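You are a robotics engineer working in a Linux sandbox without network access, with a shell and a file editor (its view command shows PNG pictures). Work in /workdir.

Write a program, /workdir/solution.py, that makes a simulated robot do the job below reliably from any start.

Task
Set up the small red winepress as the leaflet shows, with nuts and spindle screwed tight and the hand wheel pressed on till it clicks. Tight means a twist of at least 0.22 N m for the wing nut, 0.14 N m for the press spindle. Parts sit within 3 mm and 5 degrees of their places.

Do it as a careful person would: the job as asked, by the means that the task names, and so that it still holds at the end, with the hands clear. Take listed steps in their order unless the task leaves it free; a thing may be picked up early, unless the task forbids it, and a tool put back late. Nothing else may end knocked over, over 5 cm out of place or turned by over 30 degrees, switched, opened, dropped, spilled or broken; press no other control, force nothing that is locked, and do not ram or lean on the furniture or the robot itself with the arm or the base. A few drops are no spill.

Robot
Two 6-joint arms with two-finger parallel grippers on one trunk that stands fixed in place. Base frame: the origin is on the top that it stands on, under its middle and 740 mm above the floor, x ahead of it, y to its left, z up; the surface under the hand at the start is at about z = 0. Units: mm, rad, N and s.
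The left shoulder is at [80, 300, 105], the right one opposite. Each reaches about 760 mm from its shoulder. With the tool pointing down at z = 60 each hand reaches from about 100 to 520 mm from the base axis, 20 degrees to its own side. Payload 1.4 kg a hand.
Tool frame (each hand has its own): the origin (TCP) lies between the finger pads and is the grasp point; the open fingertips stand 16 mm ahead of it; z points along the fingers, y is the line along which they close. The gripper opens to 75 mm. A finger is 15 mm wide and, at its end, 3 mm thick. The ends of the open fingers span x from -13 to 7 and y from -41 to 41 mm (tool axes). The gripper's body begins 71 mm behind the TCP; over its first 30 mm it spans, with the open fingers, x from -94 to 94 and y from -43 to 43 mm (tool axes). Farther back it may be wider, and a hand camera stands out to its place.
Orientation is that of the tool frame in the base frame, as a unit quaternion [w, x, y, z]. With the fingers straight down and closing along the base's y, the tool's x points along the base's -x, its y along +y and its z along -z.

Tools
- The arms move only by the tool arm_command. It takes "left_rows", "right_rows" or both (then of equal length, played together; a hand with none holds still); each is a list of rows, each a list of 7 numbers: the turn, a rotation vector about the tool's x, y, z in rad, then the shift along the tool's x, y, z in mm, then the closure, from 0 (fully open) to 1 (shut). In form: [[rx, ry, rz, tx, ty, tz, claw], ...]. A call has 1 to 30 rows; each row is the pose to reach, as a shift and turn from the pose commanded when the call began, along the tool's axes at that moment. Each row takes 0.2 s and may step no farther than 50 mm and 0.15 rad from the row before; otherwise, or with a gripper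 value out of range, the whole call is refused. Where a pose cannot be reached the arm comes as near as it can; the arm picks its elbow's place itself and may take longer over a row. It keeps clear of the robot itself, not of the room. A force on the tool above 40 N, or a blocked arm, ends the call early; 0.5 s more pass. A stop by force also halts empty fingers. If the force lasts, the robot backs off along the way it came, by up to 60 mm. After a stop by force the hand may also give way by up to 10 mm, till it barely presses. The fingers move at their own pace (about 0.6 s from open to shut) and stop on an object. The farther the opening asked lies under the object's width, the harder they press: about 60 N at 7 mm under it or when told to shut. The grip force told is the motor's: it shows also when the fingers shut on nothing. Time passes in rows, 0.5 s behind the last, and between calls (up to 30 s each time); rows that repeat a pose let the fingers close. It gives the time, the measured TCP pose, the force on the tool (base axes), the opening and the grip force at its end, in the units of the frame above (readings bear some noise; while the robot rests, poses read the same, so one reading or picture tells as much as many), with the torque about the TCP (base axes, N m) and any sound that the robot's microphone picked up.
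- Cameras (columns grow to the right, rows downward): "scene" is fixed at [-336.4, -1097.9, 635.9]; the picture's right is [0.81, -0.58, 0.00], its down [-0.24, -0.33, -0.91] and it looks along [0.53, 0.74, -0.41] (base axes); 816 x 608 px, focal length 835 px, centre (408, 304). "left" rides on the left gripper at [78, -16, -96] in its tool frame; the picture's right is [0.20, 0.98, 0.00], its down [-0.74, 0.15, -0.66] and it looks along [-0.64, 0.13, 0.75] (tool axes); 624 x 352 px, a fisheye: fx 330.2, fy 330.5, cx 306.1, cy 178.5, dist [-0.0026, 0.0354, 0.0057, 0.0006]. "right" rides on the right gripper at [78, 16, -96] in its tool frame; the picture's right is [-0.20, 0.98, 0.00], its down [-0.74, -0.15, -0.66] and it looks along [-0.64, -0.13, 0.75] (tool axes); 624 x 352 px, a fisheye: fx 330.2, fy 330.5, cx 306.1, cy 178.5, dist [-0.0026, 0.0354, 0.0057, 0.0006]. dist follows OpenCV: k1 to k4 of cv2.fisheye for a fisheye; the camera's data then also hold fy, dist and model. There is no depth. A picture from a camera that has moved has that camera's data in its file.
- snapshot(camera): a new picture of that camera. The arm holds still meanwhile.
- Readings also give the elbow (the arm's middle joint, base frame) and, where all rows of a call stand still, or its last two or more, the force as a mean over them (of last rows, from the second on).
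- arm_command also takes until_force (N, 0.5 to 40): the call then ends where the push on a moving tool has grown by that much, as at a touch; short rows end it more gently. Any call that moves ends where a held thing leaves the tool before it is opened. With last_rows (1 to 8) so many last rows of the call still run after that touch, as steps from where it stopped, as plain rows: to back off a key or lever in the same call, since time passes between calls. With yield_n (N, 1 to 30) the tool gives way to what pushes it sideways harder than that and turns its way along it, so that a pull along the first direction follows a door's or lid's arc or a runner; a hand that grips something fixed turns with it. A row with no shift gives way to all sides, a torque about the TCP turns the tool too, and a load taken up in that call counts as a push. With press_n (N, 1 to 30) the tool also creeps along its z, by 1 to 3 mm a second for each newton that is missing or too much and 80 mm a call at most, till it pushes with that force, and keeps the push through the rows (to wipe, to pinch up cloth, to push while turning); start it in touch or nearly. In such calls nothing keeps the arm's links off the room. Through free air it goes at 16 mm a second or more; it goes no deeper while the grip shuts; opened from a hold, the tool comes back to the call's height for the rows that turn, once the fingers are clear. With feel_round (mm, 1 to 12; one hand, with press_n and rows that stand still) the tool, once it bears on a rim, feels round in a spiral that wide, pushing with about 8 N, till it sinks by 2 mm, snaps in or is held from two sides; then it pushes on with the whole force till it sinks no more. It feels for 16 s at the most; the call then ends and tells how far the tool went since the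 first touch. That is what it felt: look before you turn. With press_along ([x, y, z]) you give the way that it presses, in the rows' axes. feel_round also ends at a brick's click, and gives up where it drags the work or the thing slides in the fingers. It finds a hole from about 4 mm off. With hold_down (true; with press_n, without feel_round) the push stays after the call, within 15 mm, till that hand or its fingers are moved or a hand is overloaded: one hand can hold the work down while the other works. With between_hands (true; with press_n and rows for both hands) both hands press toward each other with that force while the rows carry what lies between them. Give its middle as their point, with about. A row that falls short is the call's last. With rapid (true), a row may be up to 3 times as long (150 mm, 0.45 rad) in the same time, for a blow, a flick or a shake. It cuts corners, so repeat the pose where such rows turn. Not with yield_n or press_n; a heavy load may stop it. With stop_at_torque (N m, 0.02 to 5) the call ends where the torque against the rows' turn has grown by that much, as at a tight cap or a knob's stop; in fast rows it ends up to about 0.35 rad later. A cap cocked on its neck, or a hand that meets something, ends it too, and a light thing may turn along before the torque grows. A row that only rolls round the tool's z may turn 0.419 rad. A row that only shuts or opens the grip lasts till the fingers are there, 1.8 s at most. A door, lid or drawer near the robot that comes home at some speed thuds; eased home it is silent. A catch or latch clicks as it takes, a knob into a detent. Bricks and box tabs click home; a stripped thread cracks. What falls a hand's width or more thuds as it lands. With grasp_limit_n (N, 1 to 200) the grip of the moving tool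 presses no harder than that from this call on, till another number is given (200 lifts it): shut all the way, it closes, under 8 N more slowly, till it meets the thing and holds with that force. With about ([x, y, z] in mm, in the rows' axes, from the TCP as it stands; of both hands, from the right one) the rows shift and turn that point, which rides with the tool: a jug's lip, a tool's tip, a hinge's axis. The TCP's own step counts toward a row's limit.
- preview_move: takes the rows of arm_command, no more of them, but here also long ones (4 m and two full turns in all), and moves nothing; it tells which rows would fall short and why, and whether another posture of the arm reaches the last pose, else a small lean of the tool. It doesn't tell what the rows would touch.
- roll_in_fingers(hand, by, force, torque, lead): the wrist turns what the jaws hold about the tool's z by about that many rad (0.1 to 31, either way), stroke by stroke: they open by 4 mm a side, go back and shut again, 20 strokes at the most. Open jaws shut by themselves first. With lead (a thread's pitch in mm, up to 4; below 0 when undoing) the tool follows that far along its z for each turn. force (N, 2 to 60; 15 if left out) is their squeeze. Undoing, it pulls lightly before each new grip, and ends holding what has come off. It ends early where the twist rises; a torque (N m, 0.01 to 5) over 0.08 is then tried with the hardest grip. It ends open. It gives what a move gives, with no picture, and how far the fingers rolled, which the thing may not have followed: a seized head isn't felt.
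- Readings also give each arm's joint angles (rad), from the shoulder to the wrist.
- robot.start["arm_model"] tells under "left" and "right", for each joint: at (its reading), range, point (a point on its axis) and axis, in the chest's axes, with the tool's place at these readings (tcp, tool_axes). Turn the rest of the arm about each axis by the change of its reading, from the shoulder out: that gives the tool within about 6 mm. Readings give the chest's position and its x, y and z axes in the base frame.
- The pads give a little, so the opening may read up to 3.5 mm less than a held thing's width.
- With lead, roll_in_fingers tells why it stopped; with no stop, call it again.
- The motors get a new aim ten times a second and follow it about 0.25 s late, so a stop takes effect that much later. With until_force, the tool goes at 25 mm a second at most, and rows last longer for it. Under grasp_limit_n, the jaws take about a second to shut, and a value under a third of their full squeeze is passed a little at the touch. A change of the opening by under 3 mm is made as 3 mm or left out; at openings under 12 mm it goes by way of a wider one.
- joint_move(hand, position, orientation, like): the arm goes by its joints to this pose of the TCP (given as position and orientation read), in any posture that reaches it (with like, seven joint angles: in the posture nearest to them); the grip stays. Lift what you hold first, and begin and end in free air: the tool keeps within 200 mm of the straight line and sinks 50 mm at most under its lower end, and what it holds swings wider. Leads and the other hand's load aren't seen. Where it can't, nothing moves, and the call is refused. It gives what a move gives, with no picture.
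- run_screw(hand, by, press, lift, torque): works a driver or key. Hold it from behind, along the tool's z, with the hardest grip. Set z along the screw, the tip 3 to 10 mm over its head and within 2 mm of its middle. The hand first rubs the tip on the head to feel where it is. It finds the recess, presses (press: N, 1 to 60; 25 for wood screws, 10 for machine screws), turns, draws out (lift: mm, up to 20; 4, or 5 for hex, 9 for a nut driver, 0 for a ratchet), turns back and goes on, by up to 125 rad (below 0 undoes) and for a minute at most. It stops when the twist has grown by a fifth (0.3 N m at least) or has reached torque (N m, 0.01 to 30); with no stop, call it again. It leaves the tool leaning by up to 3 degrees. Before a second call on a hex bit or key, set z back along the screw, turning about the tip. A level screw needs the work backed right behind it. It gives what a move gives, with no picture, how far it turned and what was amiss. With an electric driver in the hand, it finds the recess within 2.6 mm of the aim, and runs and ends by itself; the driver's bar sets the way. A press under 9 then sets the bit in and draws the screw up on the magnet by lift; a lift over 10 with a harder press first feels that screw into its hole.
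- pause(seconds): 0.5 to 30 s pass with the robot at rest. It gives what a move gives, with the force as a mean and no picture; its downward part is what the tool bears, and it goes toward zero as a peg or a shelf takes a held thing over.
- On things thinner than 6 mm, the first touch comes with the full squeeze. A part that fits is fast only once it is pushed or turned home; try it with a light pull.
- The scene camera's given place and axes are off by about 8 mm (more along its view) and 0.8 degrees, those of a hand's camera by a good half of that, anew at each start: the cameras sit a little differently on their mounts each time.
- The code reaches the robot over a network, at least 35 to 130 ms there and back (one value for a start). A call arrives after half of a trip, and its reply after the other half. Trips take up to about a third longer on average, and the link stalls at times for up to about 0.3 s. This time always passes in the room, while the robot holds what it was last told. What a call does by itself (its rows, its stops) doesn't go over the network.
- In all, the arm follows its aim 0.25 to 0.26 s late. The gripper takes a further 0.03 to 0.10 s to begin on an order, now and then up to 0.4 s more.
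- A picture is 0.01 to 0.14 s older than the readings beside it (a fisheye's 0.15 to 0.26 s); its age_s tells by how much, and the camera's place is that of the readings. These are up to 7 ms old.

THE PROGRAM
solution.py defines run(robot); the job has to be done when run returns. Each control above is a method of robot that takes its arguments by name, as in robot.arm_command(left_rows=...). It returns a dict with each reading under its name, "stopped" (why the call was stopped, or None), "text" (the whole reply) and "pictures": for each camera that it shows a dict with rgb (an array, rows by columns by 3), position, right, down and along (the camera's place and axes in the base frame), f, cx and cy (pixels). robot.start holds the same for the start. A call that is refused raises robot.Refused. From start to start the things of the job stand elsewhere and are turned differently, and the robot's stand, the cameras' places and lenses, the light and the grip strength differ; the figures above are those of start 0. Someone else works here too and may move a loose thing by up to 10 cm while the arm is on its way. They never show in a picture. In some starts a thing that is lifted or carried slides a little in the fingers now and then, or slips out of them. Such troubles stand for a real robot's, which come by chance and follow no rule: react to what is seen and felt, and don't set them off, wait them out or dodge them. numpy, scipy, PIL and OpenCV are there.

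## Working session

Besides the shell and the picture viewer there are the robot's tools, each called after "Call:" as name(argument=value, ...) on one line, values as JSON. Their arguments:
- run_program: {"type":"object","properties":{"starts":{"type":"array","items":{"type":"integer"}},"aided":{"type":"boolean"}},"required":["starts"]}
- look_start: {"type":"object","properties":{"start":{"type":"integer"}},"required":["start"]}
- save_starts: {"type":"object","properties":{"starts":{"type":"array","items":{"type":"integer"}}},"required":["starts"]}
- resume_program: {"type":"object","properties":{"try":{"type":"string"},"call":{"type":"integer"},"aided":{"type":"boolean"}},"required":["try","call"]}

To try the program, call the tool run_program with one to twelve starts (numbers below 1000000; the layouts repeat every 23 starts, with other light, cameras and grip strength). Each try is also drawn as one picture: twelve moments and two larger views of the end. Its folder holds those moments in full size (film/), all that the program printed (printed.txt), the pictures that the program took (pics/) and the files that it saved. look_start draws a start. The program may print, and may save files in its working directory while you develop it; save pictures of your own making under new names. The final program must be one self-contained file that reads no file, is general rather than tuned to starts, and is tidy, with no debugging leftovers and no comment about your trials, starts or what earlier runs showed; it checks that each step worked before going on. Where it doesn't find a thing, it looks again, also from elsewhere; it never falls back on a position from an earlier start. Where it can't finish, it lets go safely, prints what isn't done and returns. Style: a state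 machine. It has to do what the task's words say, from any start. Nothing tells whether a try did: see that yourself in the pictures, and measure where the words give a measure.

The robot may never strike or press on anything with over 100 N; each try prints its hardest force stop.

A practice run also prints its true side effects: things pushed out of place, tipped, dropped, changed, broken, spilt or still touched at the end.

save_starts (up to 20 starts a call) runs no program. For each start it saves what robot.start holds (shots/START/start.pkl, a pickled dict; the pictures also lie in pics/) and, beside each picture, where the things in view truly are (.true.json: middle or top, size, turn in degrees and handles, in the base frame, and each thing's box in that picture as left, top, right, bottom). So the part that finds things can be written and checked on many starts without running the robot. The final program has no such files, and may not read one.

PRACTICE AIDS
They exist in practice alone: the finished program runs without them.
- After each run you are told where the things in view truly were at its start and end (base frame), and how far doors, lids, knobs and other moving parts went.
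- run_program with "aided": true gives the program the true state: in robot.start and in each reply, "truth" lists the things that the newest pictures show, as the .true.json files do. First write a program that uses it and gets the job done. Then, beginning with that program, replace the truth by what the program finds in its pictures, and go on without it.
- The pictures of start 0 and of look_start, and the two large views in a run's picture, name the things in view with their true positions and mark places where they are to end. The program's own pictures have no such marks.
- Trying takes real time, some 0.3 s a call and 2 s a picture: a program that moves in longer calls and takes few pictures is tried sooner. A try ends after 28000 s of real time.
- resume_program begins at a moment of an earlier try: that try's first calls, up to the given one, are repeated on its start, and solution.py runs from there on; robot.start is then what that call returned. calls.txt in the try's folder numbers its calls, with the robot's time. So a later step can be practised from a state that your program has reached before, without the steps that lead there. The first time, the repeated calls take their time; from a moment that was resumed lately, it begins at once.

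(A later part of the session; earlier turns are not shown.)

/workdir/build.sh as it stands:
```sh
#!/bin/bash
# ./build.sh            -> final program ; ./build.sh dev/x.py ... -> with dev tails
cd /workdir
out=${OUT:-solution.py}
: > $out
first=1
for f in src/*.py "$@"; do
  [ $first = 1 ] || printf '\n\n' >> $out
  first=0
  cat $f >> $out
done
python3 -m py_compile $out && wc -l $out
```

```bash
cd /workdir; cmp solution.py <(OUT=/tmp/p.py ./build.sh >/dev/null; cat /tmp/p.py) && echo plain; f=runs/037_start160/dev.txt; grep -n "ADVANCE stave" $f | tail -1; n=$(grep -n "ADVANCE stave" $f | tail -1 | cut -d: -f1); sed -n "$n,\$p" $f | cut -c1-230 | head -90
```

```text
plain
166:[245] ADVANCE stave t 643 real 755 cpu 169
[245] ADVANCE stave t 643 real 755 cpu 169
[245] CHOOSE stave t 643 real 755 cpu 169
[245]  plan stave left cost 4.9 w 26 pitch 50 spot False seat (33.5 -33.5 0.0 | 0.0 0.0 -45.0) pinch z 78 to tilt False
[245] FETCH stave t 643 real 757 cpu 171
[249]  examine stave sup 0.75 moved (0.2 0.0 -0.0 | 0.0 0.1 0.1) tool (0.1 -0.4 0.0 | 0.2 0.2 -0.1)
[251]  examine stave sup 0.44 moved (0.0 -0.0 -0.0 | -0.0 0.0 0.0) tool (-0.3 0.1 0.5 | 0.1 0.0 0.1)
[252] SEARCH stave t 665 real 773 cpu 173
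[262]  leads rack pics 4 cpu 2 true [] | flat q0.82 [291. 256.  48.] t0 | flat q0.52 [293. 213.  48.] t0 | flat q0.31 [289. 312.  48.] t0
[262] VERIFY stave t 692 real 794 cpu 177
[270]  leads rack pics 5 cpu 2 true [] | flat q0.26 [288. 251.  48.] t0
[270] VERIFY stave t 712 real 811 cpu 181
[280]  leads rack pics 5 cpu 2 true [] | 
[280] VERIFY stave t 736 real 829 cpu 184
[280] SWEEP stave t 736 real 829 cpu 184
[337]  leads rack pics 18 cpu 8 true [] | flat q0.78 [292. 256.  48.] t0 | flat q0.25 [261. 222.  48.] t0 | flat q0.32 [293. 213.  48.] t0
[337] VERIFY stave t 852 real 922 cpu 201
[345]  leads rack pics 5 cpu 2 true [] | 
[345] VERIFY stave t 877 real 940 cpu 204
[354]  leads rack pics 5 cpu 2 true [] | flat q0.47 [293. 213.  48.] t0 | flat q0.28 [292. 245.  48.] t0
[354] VERIFY stave t 900 real 958 cpu 207
[363]  leads rack pics 5 cpu 2 true [] | flat q0.28 [281. 255.  48.] t0
[363] VERIFY stave t 921 real 974 cpu 210
[363] NOT_FOUND stave t 921 real 974 cpu 210
[363] CHOOSE stave t 921 real 974 cpu 210
[363] SEARCH stave t 921 real 974 cpu 210
[373]  leads rack pics 4 cpu 2 true [] | flat q0.85 [291. 256.  48.] t0 | flat q0.29 [289. 311.  48.] t0
[373] VERIFY stave t 946 real 993 cpu 214
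[381]  leads rack pics 5 cpu 2 true [] | 
[381] VERIFY stave t 965 real 1009 cpu 217
[390]  leads rack pics 5 cpu 2 true [] | 
[390] VERIFY stave t 986 real 1025 cpu 220
[390] SWEEP stave t 986 real 1025 cpu 220
[446]  leads rack pics 18 cpu 8 true [] | flat q0.76 [292. 256.  48.] t0 | flat q0.34 [293. 213.  48.] t0
[446] VERIFY stave t 1095 real 1112 cpu 237
[453]  leads rack pics 5 cpu 2 true [] | 
[453] VERIFY stave t 1117 real 1129 cpu 240
[462]  leads rack pics 5 cpu 2 true [] | 
[462] VERIFY stave t 1138 real 1145 cpu 243
[462] NOT_FOUND stave t 1138 real 1145 cpu 243
[462] CHOOSE stave t 1138 real 1145 cpu 243
[462] SEARCH stave t 1138 real 1145 cpu 243
[472]  leads rack pics 4 cpu 2 true [] | flat q0.86 [291. 256.  48.] t0 | flat q0.38 [295. 170.  48.] t0 | flat q0.29 [290. 286.  48.] t0
[472] VERIFY stave t 1159 real 1164 cpu 247
[480]  leads rack pics 5 cpu 2 true [] | 
[480] VERIFY stave t 1181 real 1181 cpu 250
[488]  leads rack pics 5 cpu 3 true [] | 
[488] VERIFY stave t 1200 real 1197 cpu 254
[488] SWEEP stave t 1200 real 1197 cpu 254
[544]  leads rack pics 18 cpu 8 true [] | flat q0.77 [292. 256.  48.] t0 | flat q0.35 [293. 213.  48.] t0
[544] VERIFY stave t 1312 real 1294 cpu 272
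[551]  leads rack pics 5 cpu 2 true [] | flat q0.37 [289. 254.  48.] t0
[551] VERIFY stave t 1334 real 1310 cpu 274
[559]  leads rack pics 5 cpu 2 true [] | flat q0.35 [289. 256.  48.] t0
[559] VERIFY stave t 1352 real 1325 cpu 278
[559] NOT_FOUND stave t 1352 real 1325 cpu 278
[559] CHOOSE stave t 1352 real 1325 cpu 278
[559] SEARCH stave t 1352 real 1325 cpu 278
[569]  leads rack pics 4 cpu 2 true [] | flat q0.64 [289. 298.  48.] t0 | flat q0.89 [291. 256.  48.] t0 | flat q0.31 [292. 225.  48.] t0
[569] VERIFY stave t 1372 real 1345 cpu 281
[578]  leads rack pics 5 cpu 2 true [] | flat q0.29 [236. 299.  48.] t0 | flat q0.38 [288. 300.  48.] t0 | flat q0.35 [293. 255.  48.] t0
[578] VERIFY stave t 1393 real 1365 cpu 285
[587]  leads rack pics 5 cpu 2 true [] | 
[587] VERIFY stave t 1416 real 1384 cpu 288
[587] SWEEP stave t 1416 real 1384 cpu 288
[643]  leads rack pics 18 cpu 8 true [] | flat q0.28 [329. 258.  48.] t0 | flat q0.25 [261. 222.  48.] t0 | flat q0.77 [292. 256.  48.] t0
[643] VERIFY stave t 1525 real 1473 cpu 305
[650]  leads rack pics 5 cpu 2 true [] | 
[650] VERIFY stave t 1553 real 1493 cpu 308
[658]  leads rack pics 5 cpu 2 true [] | flat q0.49 [293. 212.  48.] t0 | flat q0.31 [291. 268.  48.] t0
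[658]  accepted rack [292.7  212.46  12.85] z axis [0. 0. 1.]
[658] CHOOSE stave t 1572 real 1508 cpu 312
[658]  plan stave right cost 3.3 w 12 pitch 50 spot False seat (33.5 -33.5 0.0 | 0.0 0.0 -45.0) pinch z 78 to tilt False
[658] FETCH stave t 1572 real 1510 cpu 314
[663]  examine stave sup 0.20 moved (-0.0 0.0 -0.0 | -0.0 0.0 0.0) tool (-0.1 0.4 -0.7 | -0.2 0.2 0.2)
[664] SEARCH stave t 1599 real 1526 cpu 316
[676]  leads stave pics 4 cpu 6 true [([257.0, 318.0, 51.0], 0)] | free q0.68 [260. 321.  51.] t3 | free q0.43 [362. 397.  29.] t50
[676] VERIFY stave t 1633 real 1555 cpu 325
[684]  leads stave pics 5 cpu 9 true [([257.0, 318.0, 51.0], 0)] | free q0.58 [259. 319.  51.] t0
[684] VERIFY stave t 1656 real 1578 cpu 335
[693]  leads stave pics 5 cpu 5 true [([257.0, 318.0, 51.0], 0)] | 
[693] VERIFY stave t 1684 real 1600 cpu 342
[693] NOT_FOUND stave t 1684 real 1600 cpu 342
[693] CHOOSE stave t 1684 real 1600 cpu 342
[693]  plan stave right cost 3.6 w 12 pitch 50 spot False seat (33.5 -33.5 0.0 | 0.0 0.0 -45.0) pinch z 78 to tilt False
[693] FETCH stave t 1684 real 1602 cpu 344
[698]  examine stave sup 0.09 moved (-0.0 0.0 -0.0 | -0.0 -0.0 0.0) tool (-0.0 0.4 0.1 | -0.1 0.1 0.2)
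[700] SEARCH stave t 1718 real 1622 cpu 346
[710]  leads stave pics 4 cpu 6 true [([257.0, 318.0, 51.0], 0)] | free q0.76 [260. 320.  51.] t1 | flat q0.39 [278. 368.   6.] t90 | flat q0.34 [229. 215.   6.] t90
[710] VERIFY stave t 1744 real 1646 cpu 354
[720]  leads stave pics 5 cpu 8 true [([257.0, 318.0, 51.0], 0)] | free q0.59 [259. 320.  51.] t1
```

```bash
cd /workdir; ls; ls runs | tail -12; wc -l src/*.py solution.py; cat build.sh; ls dev v
```

```text
__pycache__
build.sh
cases
dev
pics
runs
sheet.py
shots
solution.py
src
start0
v
029_start168
029_start169
030_start162
031_start162
032_start162
033_start162
034_start162
035_start162
036_start162
037_start160
037_start162
037_start164
   171 src/10_geometry.py
   269 src/20_shapes.py
   160 src/30_belief.py
   267 src/40_vision.py
   408 src/50_search.py
   213 src/60_arm.py
   291 src/70_scene.py
   157 src/75_paths.py
   183 src/78_parts.py
   263 src/80_plans.py
   345 src/85_hands.py
   315 src/90_job.py
  3064 solution.py
  6106 total
#!/bin/bash
# ./build.sh            -> final program ; ./build.sh dev/x.py ... -> with dev tails
cd /workdir
out=${OUT:-solution.py}
: > $out
first=1
for f in src/*.py "$@"; do
  [ $first = 1 ] || printf '\n\n' >> $out
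  first=0
  cat $f >> $out
done
python3 -m py_compile $out && wc -l $out
dev:
b1.py
b2.py
b3.py
b4.py
b5.py
b6.py
b7.py
b8.py
ba.py
base.py
base0.py
bias.py
bias2.py
bk1.py
bk2.py
case.py
cfg.json
d1.py
d2.py
dbg.py
e1.py
e10.py
e2.py
e20.py
e21.py
e3.py
e4.py
e5.py
e6.py
e7.py
e8.py
e9.py
e_body.py
ed.py
edit1.py
edit2.py
edit3.py
edit4.py
edit5.py
ends.py
env.py
fake.py
final.py
fl1.py
fl2.py
fl3.py
fl4.py
holds.py
holds.sh
job.py
keep.py
kin.py
kin0.py
l1.py
l2.py
l3.py
lab.py
labload.py
lag.py
lib6.py
lined.py
load.py
m1.py
m2.py
moved.py
moves.py
n1.py
ov.py
p1.py
pl.py
plain.py
plot.py
probe.py
rec.py
refine.py
repick.py
rp.py
shapes0.py
sum.py
sv.py
sw0.py
sw1.py
sw2.py
sw3.py
sw4.py
t1.pkl
t1.py
t10.py
t11.py
t12.py
t12b.py
t13.py
t14.py
t15.py
t16.py
t17.py
t18.py
t19.py
t2.pkl
t2.py
t20.py
t21.py
t22.py
t23.py
t24.py
t25.py
t26.py
t27.py
t3.py
t4.py
t5.pkl
t5.py
t6.py
truths.py
u1.py
u10.py
u2.py
u3.py
u4.py
u5.py
u6.py
u7.py
u8.py
u9.py
vis.py
vz.py
w1.py
w10.py
w11.py
w12.py
w13.py
w14.py
w2.py
w3.py
w4.py
w5.py
w6.py
w7.py
w8.py
w9.py
x1.py
x2.py
x3.py
x4.py
x5.py
x6.py
x7.py
x8.py
x9.py
y1.py
y2.py
y3.py
y4.py
y5.py
y6.py
z1.py
z10.py
z11.py
z12.py
z13.py
z14.py
z15.py
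z16.py
z17.py
z18.py
z19.py
z3.py
z4.py
z5.py
z6.py
z7.py
z8.py
z9.py

v:
008_start1.scene
008_start10.scene
008_start13.scene
008_start14.scene
008_start21.scene
008_start40.scene
014_start10.scene
014_start15.scene
014_start2.scene
014_start21.scene
014_start40.scene
014_start6.scene
015_start0.moves
015_start0.scene
015_start2.scene
015_start21.moves
015_start21.scene
015_start6.scene
018_start0.moves
018_start0.scene
018_start1.moves
018_start13.scene
018_start7.moves
018_start9.moves
019_start11.scene
a.png
b.png
body.pkl
c.png
cases.txt
flips.pkl
guard.pkl
ha.pkl
hb.pkl
loc
o1
o1.txt
o2.txt
paint_014_start15.npy
paint_014_start40.npy
paint_018_start0.npy
paint_018_start1.npy
paint_018_start13.npy
paint_018_start21.npy
paint_018_start3.npy
paint_018_start5.npy
paint_018_start7.npy
paint_018_start9.npy
paint_019_start10.npy
paint_019_start11.npy
paint_019_start12.npy
paint_019_start14.npy
paint_019_start2.npy
paint_019_start4.npy
paint_019_start6.npy
paint_019_start8.npy
plunger.pkl
solution_028.py
sv
tints.pkl
x5a.pkl
x5b.pkl
x9a.pkl
x9b.pkl
```

```bash
cd /workdir; cat src/85_hands.py
```

```text
# ---------------------------------------------------------------------------
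# What one hand does: taking, fitting, screwing, pressing and letting go
# ---------------------------------------------------------------------------

MOVED_ON_TABLE = np.array([5, 5, 0.2, 0.002, 0.002, 0.1])
LEANING = np.array([0, 0, 0, 0.04, 0.04, 0])
IN_HAND = np.array([0.8, 0.25, 0.8, 0.006, 0.008, 0.01])
SLID_IN_HAND = np.array([1, 1, 4, 0.015, 0.015, 0.02])
SLIDES = shift(z=-np.arange(5, 21, 5))
LET_GO = np.array([1, 1, 1, 0.015, 0.015, 0.025])
ON_THREAD = np.array([0.2, 0.2, 0.3, 0.003, 0.003, 0.03])
PLAY = np.array([0.3, 0.3, 0.05, 0.001, 0.001, 0.005])
ROW_STEP = np.array([1, 1, 1, 0.02, 0.02, 0.03, 0.4])
SPIRAL = [key(0, np.sqrt(k) * np.array([np.cos(2.4 * k), np.sin(2.4 * k)])) for k in range(10)]
SWING = 0.55
TABLE = types.SimpleNamespace(pose=np.eye(4))


def bearing(pose):
    return heading(pose[:3, 1]) - np.pi / 2


def convincing(thing):
    """The support that a picture has to give a thing; less for one that was found again after a miss."""
    return CONVINCING * 0.8 ** len(thing.missed_at)


class Hand(Pilot):
    def __init__(self, scene, arm):
        super().__init__(scene, arm)
        self.hold = self.grasped = None
        self.tried = []

    def pinch(self, hold):
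        return self.arm.pose @ inv(hold.pose) @ hold.pinch

    def move_to(self, pose, speed=8, free=True):
        self.arm.follow(within_limits(self.arm.straight(pose), 0.015), speed, free)

    def settle_at(self, pose, tolerance, point=ORIGIN, swing=1.0):
        """Works off what the friction has left between a point of the tool and where the pose wants it."""
        for _ in range(4):
            if norm((apply(self.arm.pose, point) - apply(pose, point)) * [1, 1, 0.5]) < tolerance:
                break
            self.arm.settle(within_limits(self.arm.tool.joints_for(pose), 0.015), point, swing)

    def try_posture(self, pose):
        """Travels to a pose. The posture is noted, so that a step that has to be redone is done differently."""
        self.tried.append(self.arm.tool.joints_for(pose))
        self.travel(self.tried[-1])

    def inspect(self, thing, doubt, instead=None, as_wanted=lambda: True):
        """Looks at a thing, also from elsewhere unless it shows as wanted, and tells whether it was seen."""
        sights, seen = [], False
        while True:
            turned = thing.pose @ spins(12)[1:6] if thing.kind == "nut" and thing.seated else ()
            shown = self.scene.examine(self.arm, thing, doubt, instead=instead, others=turned) > convincing(thing)
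            if shown and as_wanted():
                return True
            sights.append(unit(thing.middle - self.arm.eye.pose[:3, 3]))
            seen, q = seen or shown, self.viewpoint(thing.middle, 190, 50, sights) if len(sights) < 3 else None
            if q is None:
                return seen
            self.travel(q)

    def look_round(self, point, distance, count):
        """Pictures of the table round a point, from several sides."""
        pictures = []
        self.withdraw()
        self.arm.grip(FULL_OPENING)
        for pitch, hidden_too in zip((75, 60, 60, 60) * 2, [False] * 4 + [True] * 4):
            sights = [unit(point - picture.eye.pose[:3, 3]) for picture in pictures]
            q = self.viewpoint(point, distance, pitch, sights, hidden_too) if len(pictures) < count else None
            if q is not None:
                self.travel(q)
                pictures.append(self.scene.search_picture(self.arm))
        return pictures

    def look_everywhere(self):
        pictures = []
        for q, opening in zip(mirrored(SURVEY, self.arm.side), SURVEY_OPENINGS):
            if self.room(q[None], FULL_OPENING)[0] > WIDE - 6:
                self.arm.grip(opening)
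                self.travel(q)
                pictures.append(self.scene.search_picture(self.arm))
        self.park()
        return pictures

    def approach(self, thing, twin, hold):
        """Goes down to a thing with open fingers, unless a picture on the way shows its place without it."""
        arm = self.arm
        grasp = thing.pose @ twin @ hold.pose
        top = apply(thing.pose, thing.shape.ends.reshape(-1, 3))[:, 2].max()
        doubt, least = MOVED_ON_TABLE + LEANING * (thing.parent is not None), 0.77 * convincing(thing)
        arm.grip(hold.opening)
        self.try_posture(shift(z=top + 40 - grasp[2, 3]) @ grasp)
        if 0 < self.scene.examine(arm, thing, doubt) < least:
            return False
        self.move_to(shift(z=14) @ thing.pose @ twin @ hold.pose, 10)
        return not 0 < self.scene.examine(arm, thing, doubt / 3) < least

    def take(self, thing, twin, hold):
        """Pinches a thing and lifts it, out of its seat the way it came; tells whether the pinch was good."""
        arm, part = self.arm, PARTS[thing.kind]
        pose, base = thing.pose @ twin, self.scene.one(part.base)
        lifts = part.entry[::-1, :3] @ base.pose[:3, :3].T if thing.parent is base else [part.lift * UP]
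        self.move_to(pose @ hold.pose, 5)
        self.settle_at(pose @ hold.pose, 1.6, FINGERTIP, 0.75)
        if hold.sink:
            rows = arm.tool.joints_for(descent(*-hold.sink * np.linspace(0, 1.5, 12).clip(0, 1)) @ pose @ hold.pose)
            arm.bear(rows, FINGERTIP, np.linspace(-1, 1.5, 12).clip(0), SWING * np.linspace(1, 0, 12))
        else:
            arm.relax()
        off = six_vector(inv(pose @ hold.pinch) @ self.pinch(hold))
        arm.grip(0, part.force)
        if not hold.fits(arm.opening):
            arm.grip(hold.opening)
            return False
        self.hold, arm.held, arm.emptied = hold, thing, False
        thing.missed_at, thing.ruled_out = [], []
        pinched = self.pinch(hold)
        thing.put(pinched @ inv(hold.pinch @ motion(off * [1, 0, 1, 0, 1, 0])), IN_HAND, arm.tool, pinched)
        self.grasped = thing.local.value
        arm.friction.expect_load(part.weight, apply(thing.local.value, thing.shape.middle))
        for lifted in shift(*np.transpose(lifts)) @ arm.pose:
            self.move_to(lifted, 6)
        self.look_at_load()
        return True

    def has_load(self):
        return self.arm.opening > 2.5 and not self.arm.emptied

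    def look_at_load(self):
        if not self.has_load():
            raise Trouble(f"the {self.arm.held.kind} has slipped out of the fingers")
        arm, pinch = self.arm, shift(*self.pinch(self.hold)[:3, 3])
        self.scene.examine(arm, arm.held, SLID_IN_HAND, pinch, arm.pose @ self.grasped, SLIDES @ arm.held.pose)

    def tool_pose(self, pose):
        """Where the tool is when its load has this pose."""
        return pose @ inv(self.arm.held.local.value)

    def guide(self, berth, start, keys):
        """Aims the load from one key to the next; the soft arm yields to what it touches."""
        keys = np.r_[[start], keys]
        counts = (np.abs(np.diff(keys, axis=0)) / ROW_STEP).max(1).astype(int) + 1
        rows = [np.linspace(a, b, n + 1)[1:] for a, b, n in zip(keys, keys[1:], counts)]
        rows = np.concatenate(rows + [keys[-1:]] * 6)
        swings = SWING * np.minimum(1, np.arange(len(rows))[::-1] / 6)
        q = self.arm.tool.joints_for(self.tool_pose(berth.pose(rows)))
        self.arm.bear(q, self.arm.held.local.value[:3, 3], rows[:, 6], swings)
        if not self.hold.fits(self.arm.opening):
            self.arm.emptied = True
            raise Trouble(f"the {self.arm.held.kind} was pushed out of the fingers")

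    def line_up(self, berth, place):
        thing = self.arm.held
        self.move_to(self.tool_pose(berth.pose(place)), 4)
        berth.base.loosen(PLAY)
        self.look_at_load()
        if not self.hold.fits(self.arm.opening):
            raise Trouble(f"the {thing.kind} has turned in the fingers")
        self.settle_at(self.tool_pose(berth.pose(place)), 0.8, thing.local.value[:3, 3])

    def try_seat(self, berth, start, aim, allowance):
        """One try to get the load from `start` to where it is let go; its height may read high by `allowance`."""
        thing = self.arm.held
        part = PARTS[thing.kind]
        last = start + aim
        self.line_up(berth, last)
        if len(part.catch):
            self.guide(berth, last, part.catch + aim)
            if berth.offset(thing)[1] > part.caught + allowance:
                return False
            aim = key(0, berth.place(thing)[:2])
            last = part.catch[-1] + aim
        self.guide(berth, last, part.home + aim)
        aside, above, _ = berth.offset(thing)
        return above < part.deep and (part.stride > 0 or aside < 1.1)

    def insert(self, berth):
        """Carries the load to its seat and tries, aiming a little differently each time, till it is in."""
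        arm, part = self.arm, PARTS[self.arm.held.kind]
        self.try_posture(self.tool_pose(berth.pose(part.entry[0])))
        self.look_at_load()
        for place in part.entry[1:-1]:
            self.move_to(self.tool_pose(berth.pose(place)), 6)
        start = part.entry[-1]
        for tries, aim in enumerate(SPIRAL):
            if self.try_seat(berth, start, aim * part.stride, min(0.3 * tries, 1.2)):
                return
            arm.relax()
            height = berth.offset(arm.held)[1]
            start = key(max(start[2], height + 3))
            self.move_to(shift(z=start[2] - height) @ arm.pose, 4, False)
        for place in part.entry[-2::-1]:
            self.move_to(self.tool_pose(berth.pose(place)), 6)
        raise Trouble(f"the {arm.held.kind} doesn't go into its seat")

    def fall(self, spots):
        """How far above some spots on the table the load has to be let go, because the hand is in the way."""
        return (self.dip(self.tool_pose(spots), self.hold.opening) - 1).clip(0, 20)

    def set_down(self, spot):
        thing, over = self.arm.held, shift(z=self.fall(spot)) @ spot
        self.try_posture(self.tool_pose(shift(z=18) @ over))
        self.look_at_load()
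        self.move_to(self.tool_pose(shift(z=4) @ over), 4, False)
        place = shift(*over[:3, 3])
        self.guide(Berth(TABLE, place, inv(place) @ over), key(4), [key(-1), key(-1, down=0.5)])
        self.let_go(None)
        thing.put(shift(*(thing.pose - spot)[:2, 3]) @ spot, ON_TABLE)

    def let_go(self, parent):
        arm, thing = self.arm, self.arm.held
        arm.friction.expect_load(0.0)
        arm.relax()
        thing.put(thing.pose, LET_GO, parent)
        arm.held = None
        arm.grip(min(FULL_OPENING, arm.opening + 9))

    def drag(self, thing, hooked, pull):
        """Draws a thing over the table with the shut fingertips."""
        arm, before = self.arm, thing.middle
        arm.grip(0, 10)
        self.try_posture(shift(z=25) @ hooked)
        self.scene.examine(arm, thing, MOVED_ON_TABLE)
        hooked = shift(*(thing.middle - before)[:2]) @ hooked
        self.move_to(shift(z=10) @ hooked, 5)
        self.settle_at(shift(z=10) @ hooked, 2, FINGER_EDGE)
        self.move_to(hooked, 4, False)
        self.move_to(shift(*pull + 8 * unit(pull)) @ hooked, 6, False)
        arm.relax()
        self.move_to(shift(*25 * UP - 6 * unit(pull)) @ arm.pose, 6, False)
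        thing.put(shift(*pull) @ thing.pose, ON_TABLE)

    def press(self, wheel, thumb):
        """Presses two fingertips on the wheel's web, harder and harder, till it has clicked and sinks no more."""
        arm = self.arm
        arm.grip(THUMB_OPENING)
        self.travel(arm.tool.joints_for(shift(*apply(wheel.pose, (WEB_TOP + 14) * UP)) @ thumb))
        self.scene.examine(arm, wheel, LET_GO)
        pose = shift(*apply(wheel.pose, WEB_TOP * UP)) @ thumb
        self.move_to(shift(z=8) @ pose, 4)
        self.settle_at(shift(z=8) @ pose, 1, FINGER_EDGE)
        self.move_to(shift(z=-2) @ pose, 3, False)
        rows, forces = np.tile(arm.tool.joints_for(shift(z=-2) @ pose), (5, 1)), np.zeros(5)
        for force in CLICK_FORCES:
            forces, height = np.linspace(forces[-1], force, 6)[1:], arm.pose[2, 3]
            arm.bear(rows, FINGER_EDGE, forces)
            if arm.clicked and force > 25 and height - arm.pose[2, 3] < 2 or norm((arm.pose - pose)[:2, 3]) > 8:
                break
        arm.bear(rows, FINGER_EDGE, np.linspace(forces[-1], 0, 5))
        self.move_to(shift(z=16) @ pose, 6, False)


class Screwing:
    """Turns a part on its thread, stroke by stroke, between the bearings `high` and `low`."""

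    def __init__(self, thing, hand, grips, low, high):
        self.thing, self.hand, self.arm, self.thread = thing, hand, hand.arm, THREADS[thing.kind]
        self.grips, self.low, self.high = grips, low, high
        self.grip, self.strokes, self.snug, self.mark = None, 0, False, self.thread.tight

    axis = property(lambda self: shift(*self.thing.pose[:3, 3]))
    bearing = property(lambda self: self.low + (bearing(self.arm.pose) - self.low + 0.6) % (2 * np.pi) - 0.6)

    def take_hold(self):
        """Goes back round the part with open fingers, and pinches it as far back as it allows."""
        arm, hand, thread = self.arm, self.hand, self.thread
        period = 2 * np.pi / len(thread.twins)
        yaw = heading(self.thing.pose[:, 0])
        starts = [self.high - (self.high - yaw - (pinch.azimuth - 90) * DEG) % period for pinch in thread.pinches]
        grip, start = int(np.argmax(starts)), max(starts)
        arm.grip(thread.opening)
        arm.fix_aim()
        if self.grip is None:
            hand.travel(arm.tool.joints_for(shift(z=20) @ self.axis @ turn(2, start) @ self.grips[grip]))
        else:
            part = np.linspace(0, 1, 12)[1:]
            way = turn(2, self.bearing + part * (start - self.bearing)) @ between(*self.grips[[self.grip, grip]], part)
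            arm.follow(arm.tool.joints_for(self.axis @ way), 42)
        if self.grip is None or self.strokes % 3 == 0 or self.snug:
            hand.scene.examine(arm, self.thing, 3 * ON_THREAD)
        pose = self.axis @ turn(2, start) @ self.grips[grip]
        if norm((arm.pose - pose)[:3, 3]) > 5:
            hand.move_to(pose, 5)
        hand.settle_at(pose, 2.2)
        arm.relax()
        arm.grip(0, thread.force)
        self.grip, self.strokes = grip, self.strokes + 1
        if not max(0.5, thread.pinches[grip].width - 6) < arm.opening < thread.pinches[grip].width + 4:
            raise Trouble(f"the fingers closed to {arm.opening:.0f} mm on the {self.thing.kind}")
        self.held_at, self.held = self.bearing, (arm.pose, self.thing.pose)

    def screwed(self, angles):
        """The motion of the part when it is turned on from where it was pinched."""
        origin = self.held[1][:3, 3]
        return shift(z=-angles * self.thread.lead / (2 * np.pi)) @ about(origin, turn(2, -angles))

    def postures(self, angles):
        return self.arm.tool.joints_for(self.screwed(angles) @ self.held[0])

    def turn_through(self, rows, **options):
        try:
            self.arm.send(self.arm.lead_for(np.r_[rows, rows[-1:]]), **options)
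        finally:
            self.thing.put(self.screwed(self.held_at - self.bearing) @ self.held[1], ON_THREAD, self.thing.parent)

    def run_down(self):
        """A whole stroke, unless the part comes snug on the way."""
        rows = paced(self.postures(np.linspace(0, self.held_at - self.low, 30)), 33)
        try:
            self.turn_through(rows, stop_at_torque=self.thread.snug)
        except Trouble:
            if "torque" not in str(self.arm.reply["stopped"]):
                raise
            self.snug = True
        self.snug |= self.arm.twist > self.thread.snug

    def tighten(self):
        """Turns on in small steps, and tells whether the twist has reached its mark.

        The mark has a reserve over the twist that is asked for, part of which is given up if the grip keeps slipping.
        """
        arm, opening, twists = self.arm, self.arm.opening, [0.0]
        for angle in np.arange(self.held_at - self.bearing, self.held_at - self.low + 0.05, 4 * DEG)[1:]:
            self.turn_through(self.postures(angle - np.array([2, 0]) * DEG))
            twists.append(arm.twist)
            if twists[-1] > self.mark * (1 if twists[-2] > 0.7 * self.mark else 1.5):
                return True
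            strained = sum(twist > 0.6 * self.thread.snug for twist in twists)
            if abs(arm.opening - opening) > 2 or strained >= self.thread.steps[self.grip]:
                break
        if len(twists) > 1:
            self.snug = max(twists) > 0.6 * self.thread.snug
        if max(twists) > max(0.7 * self.mark, twists[-1]):
            self.mark = max(0.94 * self.mark, 0.8 * self.thread.tight)
        return False

    def let_go(self):
        self.arm.relax()
        self.arm.grip(self.thread.opening)
        self.arm.fix_aim()
        self.hand.withdraw()
```

```bash
cd /workdir; cat src/90_job.py
```

```text
# ---------------------------------------------------------------------------
# The job, as a state machine
# ---------------------------------------------------------------------------

PATIENCE = 16
MOST_STROKES = 70
FASTENED = ("nut", "spindle", "wheel")


class State(enum.Enum):
    SURVEY = "survey"
    CHOOSE = "choose"
    SEARCH = "search"
    SWEEP = "sweep"
    VERIFY = "verify"
    NOT_FOUND = "not_found"
    DRAG = "drag"
    FETCH = "fetch"
    SET_DOWN = "set_down"
    INSERT = "insert"
    CHECK = "check"
    GRIP_THREAD = "grip_thread"
    RUN_DOWN = "run_down"
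    TIGHTEN = "tighten"
    CLICK = "click"
    ADVANCE = "advance"
    REVIEW = "review"
    RECOVER = "recover"
    FINISH = "finish"
    DONE = "done"


class Job:
    """Each state is a method that does its work, checks it and returns the next state."""

    def __init__(self, robot):
        self.scene = Scene(robot)
        self.hands = [Hand(self.scene, arm) for arm in self.scene.arms]
        self.planner = Planner(self.scene, self.hands)
        self.todo = {kind: list(part.seats) for kind, part in PARTS.items()}
        self.kind = self.seat = self.thing = self.plan = self.berth = self.screwing = self.lost = None
        self.hand, self.pictures, self.leads, self.swept, self.setbacks = self.hands[0], [], [], False, 0

    def run(self):
        state = State.SURVEY
        while state is not State.DONE:
            state = self.step(state)
        left = [kind for kind, seats in self.todo.items() if seats]
        print("Not done: " + ", ".join(left) + "." if left else "The winepress is set up.")

    def step(self, state):
        self.scene.searching = state in (State.SEARCH, State.SWEEP, State.VERIFY)
        try:
            return getattr(self, state.value)()
        except Trouble as trouble:
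            print(f"{state.name}: {trouble}")
            return self.setback(State.RECOVER)

    def use(self, hand):
        """Makes a hand the working one, with the other out of its way."""
        self.hand = next(other for other in self.hands if other is not hand)
        self.hand.park()
        self.hand = hand

    def forget_tries(self):
        for hand in self.hands:
            hand.tried, hand.viewed, hand.arm.clicked = [], [], False

    def setback(self, state):
        """Goes on to a state, unless the present step has had too many setbacks."""
        self.setbacks += 1
        return state if self.setbacks <= PATIENCE else State.FINISH if self.setbacks <= PATIENCE + 4 else State.DONE

    def miss(self):
        """The thing isn't where it was taken to be; a stave may have been moved with its rack."""
        thing = self.thing
        self.hand.withdraw()
        thing.missed_at.append(thing.middle)
        if thing.parent is self.scene.one("rack") and len(thing.missed_at) == 1:
            thing = thing.parent
            thing.missed_at.append(thing.middle)
        thing.found = False
        return self.setback(State.SEARCH)

    def survey(self):
        self.scene.take_stock()
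        return State.CHOOSE if self.scene.press.known else self.setback(State.SURVEY)

    def choose(self):
        self.kind = next((kind for kind, seats in self.todo.items() if seats), None)
        if self.kind is None:
            return State.REVIEW
        loose = [thing for thing in self.scene.all(self.kind) if not thing.seated]
        found = [thing for thing in loose if thing.known]
        parents = self.scene.one(PARTS[self.kind].base), None, self.scene.one("rack")
        misplaced, on_table, racked = ([thing for thing in found if thing.parent is parent] for parent in parents)
        self.thing, seats = (misplaced or found or loose)[0], self.todo[self.kind]
        if not found:
            return self.setback(State.SEARCH)
        if not misplaced:
            seats.insert(0, seats.pop(self.planner.hardest(self.thing, seats)))
        groups = [misplaced] if misplaced else [on_table, racked]
        plans = (self.planner.plan(group, seats[0]) for group in groups if group)
        self.seat, self.plan = seats[0], next(filter(None, plans), None)
        return State.FETCH if self.plan else self.setback(State.DRAG)

    def look_round(self, place, distance, count):
        """Pictures of a place from the nearer hand, and from the other if that gets too few."""
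        pictures = []
        for hand in sorted(self.hands, key=lambda hand: norm(place - hand.arm.base)):
            if len(pictures) < 2:
                self.use(hand)
                pictures += hand.look_round(place, distance, count)
        return pictures

    def search(self):
        """Looks round the place where the thing was last."""
        self.lost, self.swept = self.thing.parent if self.thing.found else self.thing, False
        self.leads = []
        for place in self.lost.missed_at[-1:]:
            self.pictures = self.look_round(place * [1, 1, 0], 290, 4)
            self.leads = self.scene.leads(self.lost, self.pictures, square(place, 220))[:2]
        return State.VERIFY

    def sweep(self):
        """Looks over the whole table."""
        self.use(self.hands[0])
        self.pictures = [picture for hand in self.hands for picture in hand.look_everywhere()]
        self.leads, self.swept = self.scene.leads(self.lost, self.pictures, AREA)[:4], True
        return State.VERIFY

    def verify(self):
        """Takes a close look at the likeliest place."""
        thing = self.lost
        if not self.leads:
            return State.NOT_FOUND if self.swept or thing.parent and len(thing.missed_at) < 3 else State.SWEEP
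        place = self.leads.pop(0).middle
        pictures = self.look_round(place, 200, 3)
        pictures += [picture for picture in self.pictures
                     if picture.shows(apply(inv(picture.eye.pose), place[None]), [])]
        found = self.scene.leads(thing, pictures[:5], square(place, 50))
        if not found or found[0].quality < (0.65 if thing.parent else 0.53 - 0.015 * self.setbacks):
            thing.ruled_out.append(place)
            return State.VERIFY
        self.scene.accept(thing, found[0])
        thing.seated = False
        return State.CHOOSE

    def not_found(self):
        """A thing that was on or in another is taken to be still there; any other is looked for again later."""
        thing = self.lost
        thing.found = thing.parent is not None
        self.setbacks += 0 if thing.found else 2
        return State.CHECK if thing.seated else State.CHOOSE

    def drag(self):
        """Moves a thing that no hand can take. One that can't be moved either is looked at again."""
        drag = self.planner.drag(self.thing)
        if drag:
            self.use(drag[0])
            self.hand.drag(self.thing, *drag[1:])
        elif self.berth and self.thing.parent is self.berth.base:
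            self.thing.seated = True
            return State.CHECK
        return self.miss()

    def fetch(self):
        plan = self.plan
        self.thing, self.berth = plan.thing, None
        self.use(plan.hand)
        pick = plan.thing, plan.twin, plan.hold
        if not (self.hand.approach(*pick) and self.hand.take(*pick)):
            return self.miss()
        return State.INSERT if plan.spot is None else State.SET_DOWN

    def set_down(self):
        """Lays the load on the table. What doesn't stand there may roll, and is looked for anew."""
        spot = self.planner.spot_for_load(self.hand) if self.plan.spot is None else self.plan.spot
        self.plan.spot = self.berth = None
        self.hand.set_down(spot)
        self.hand.withdraw()
        standing = spot[2, 2] > 0.9 and self.hand.inspect(self.thing, MOVED_ON_TABLE)
        return self.setback(State.CHOOSE) if standing else self.miss()

    def insert(self):
        self.berth = self.planner.berth_for_load(self.hand, self.seat)
        if self.berth is None:
            return State.SET_DOWN
        self.hand.insert(self.berth)
        self.hand.let_go(self.berth.base)
        self.thing.seated = True
        for stave in self.scene.all("stave") if self.kind == "hoop" else ():
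            stave.loosen(PARTS["stave"].play, stave.pose)
        return State.CHECK

    def sits_well(self):
        part = PARTS[self.kind]
        aside, above, lean = self.berth.offset(self.thing)
        highest = part.deep + 1 if self.kind in FASTENED else 3
        return aside < part.near + 0.25 * self.setbacks and above < highest and lean < 5 * DEG

    def seated_pose(self):
        return self.berth.on_axis(self.thing) if self.kind in FASTENED else self.berth.pose(key(0))

    def check(self):
        """Looks whether the part that was let go sits as it should."""
        thing, part = self.thing, PARTS[self.kind]
        self.hand.withdraw()
        if not self.hand.inspect(thing, 2 * LET_GO, self.seated_pose(), self.sits_well):
            return self.miss()
        if not self.sits_well():
            thing.seated = False
            aside, above, lean = self.berth.offset(thing)
            raise Trouble(f"the {self.kind} is {aside:.1f} mm beside its seat, {above:.1f} mm above it "
                          f"and leans by {lean / DEG:.0f} degrees")
        if part.stride:
            thing.put(self.seated_pose(), part.play, self.berth.base, self.seated_pose())
        self.screwing = None
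        return State.GRIP_THREAD if self.kind in THREADS else State.CLICK if self.kind in FASTENED else State.ADVANCE

    def grip_thread(self):
        if self.screwing is None:
            self.forget_tries()
            self.screwing = Screwing(self.thing, *self.planner.window(self.thing))
            self.use(self.screwing.hand)
        if self.screwing.strokes > MOST_STROKES:
            self.screwing.let_go()
            return State.FINISH
        self.screwing.take_hold()
        return State.TIGHTEN if self.screwing.snug else State.RUN_DOWN

    def run_down(self):
        self.screwing.run_down()
        if self.screwing.snug:
            return State.TIGHTEN
        self.hand.arm.relax()
        return State.GRIP_THREAD

    def tighten(self):
        if not self.screwing.tighten():
            self.hand.arm.relax()
            return State.GRIP_THREAD
        self.screwing.let_go()
        self.hand.inspect(self.thing, 3 * ON_THREAD)
        return State.ADVANCE

    def click(self):
        hand, thumb = self.planner.thumb(self.thing)
        self.use(hand)
        hand.press(self.thing, thumb)
        hand.inspect(self.thing, 2 * LET_GO, self.berth.pose(key(0)))
        if not any(arm.clicked for arm in self.scene.arms) or self.berth.offset(self.thing)[1] > 2.2 + self.setbacks:
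            raise Trouble("the wheel hasn't clicked home")
        return State.ADVANCE

    def advance(self):
        self.todo[self.kind].pop(0)
        self.thing.missed_at, self.thing.ruled_out = [], []
        self.setbacks, self.thing = 0, None
        self.forget_tries()
        return State.CHOOSE

    def review(self):
        """The beaker is the one part that nothing holds in place, so it gets a last look."""
        self.kind, self.thing = "beaker", self.scene.one("beaker")
        self.berth = Berth(self.scene.press, PARTS["beaker"].seats[0], np.eye(4))
        self.use(min(self.hands, key=lambda hand: norm(self.thing.middle - hand.arm.base)))
        seen = self.hand.inspect(self.thing, 2 * LET_GO, self.berth.pose(key(0)), self.sits_well)
        if not seen or self.berth.offset(self.thing)[0] > 2.8:
            self.todo["beaker"] = [self.berth.seat]
            return State.CHECK
        return State.FINISH

    def recover(self):
        """Gets the working hand clear after a trouble, and goes back to the step that has to be redone."""
        if not self.scene.press.known:
            return State.SURVEY
        hand, arm, thing = self.hand, self.hand.arm, self.thing
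        if arm.held:
            part = PARTS[self.kind]
            aside, above, _ = self.berth.offset(thing) if self.berth else (np.inf, np.inf, 0)
            if hand.has_load() and aside < 5 and above < part.caught:
                thing.seated = True
            elif not hand.has_load():
                thing.seated = aside < 15 and above < part.entry[0, 2] + 10
            if thing.seated or not hand.has_load():
                hand.let_go(self.berth.base if thing.seated else None)
                if not thing.seated:
                    return self.miss()
        elif arm.claw == 1:
            arm.grip(arm.opening + 15)
        if self.berth:
            self.berth.base.loosen(5 * PLAY)
        hand.withdraw()
        arm.fix_aim()
        if arm.held:
            return State.INSERT if self.setbacks % 2 and hand.hold.fits(arm.opening) else State.SET_DOWN
        return State.CHECK if thing and thing.seated else State.CHOOSE

    def finish(self):
        """Lays down what is still held and takes the hands clear."""
        for self.hand in self.hands if self.scene.bench else ():
            arm = self.hand.arm
            arm.fix_aim()
            if arm.held and self.hand.has_load():
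                self.hand.set_down(self.planner.spot_for_load(self.hand))
            elif arm.claw == 1:
                arm.held = None
                arm.grip(arm.opening + 15)
            self.hand.park()
        return State.DONE


def run(robot):
    Job(robot).run()
```

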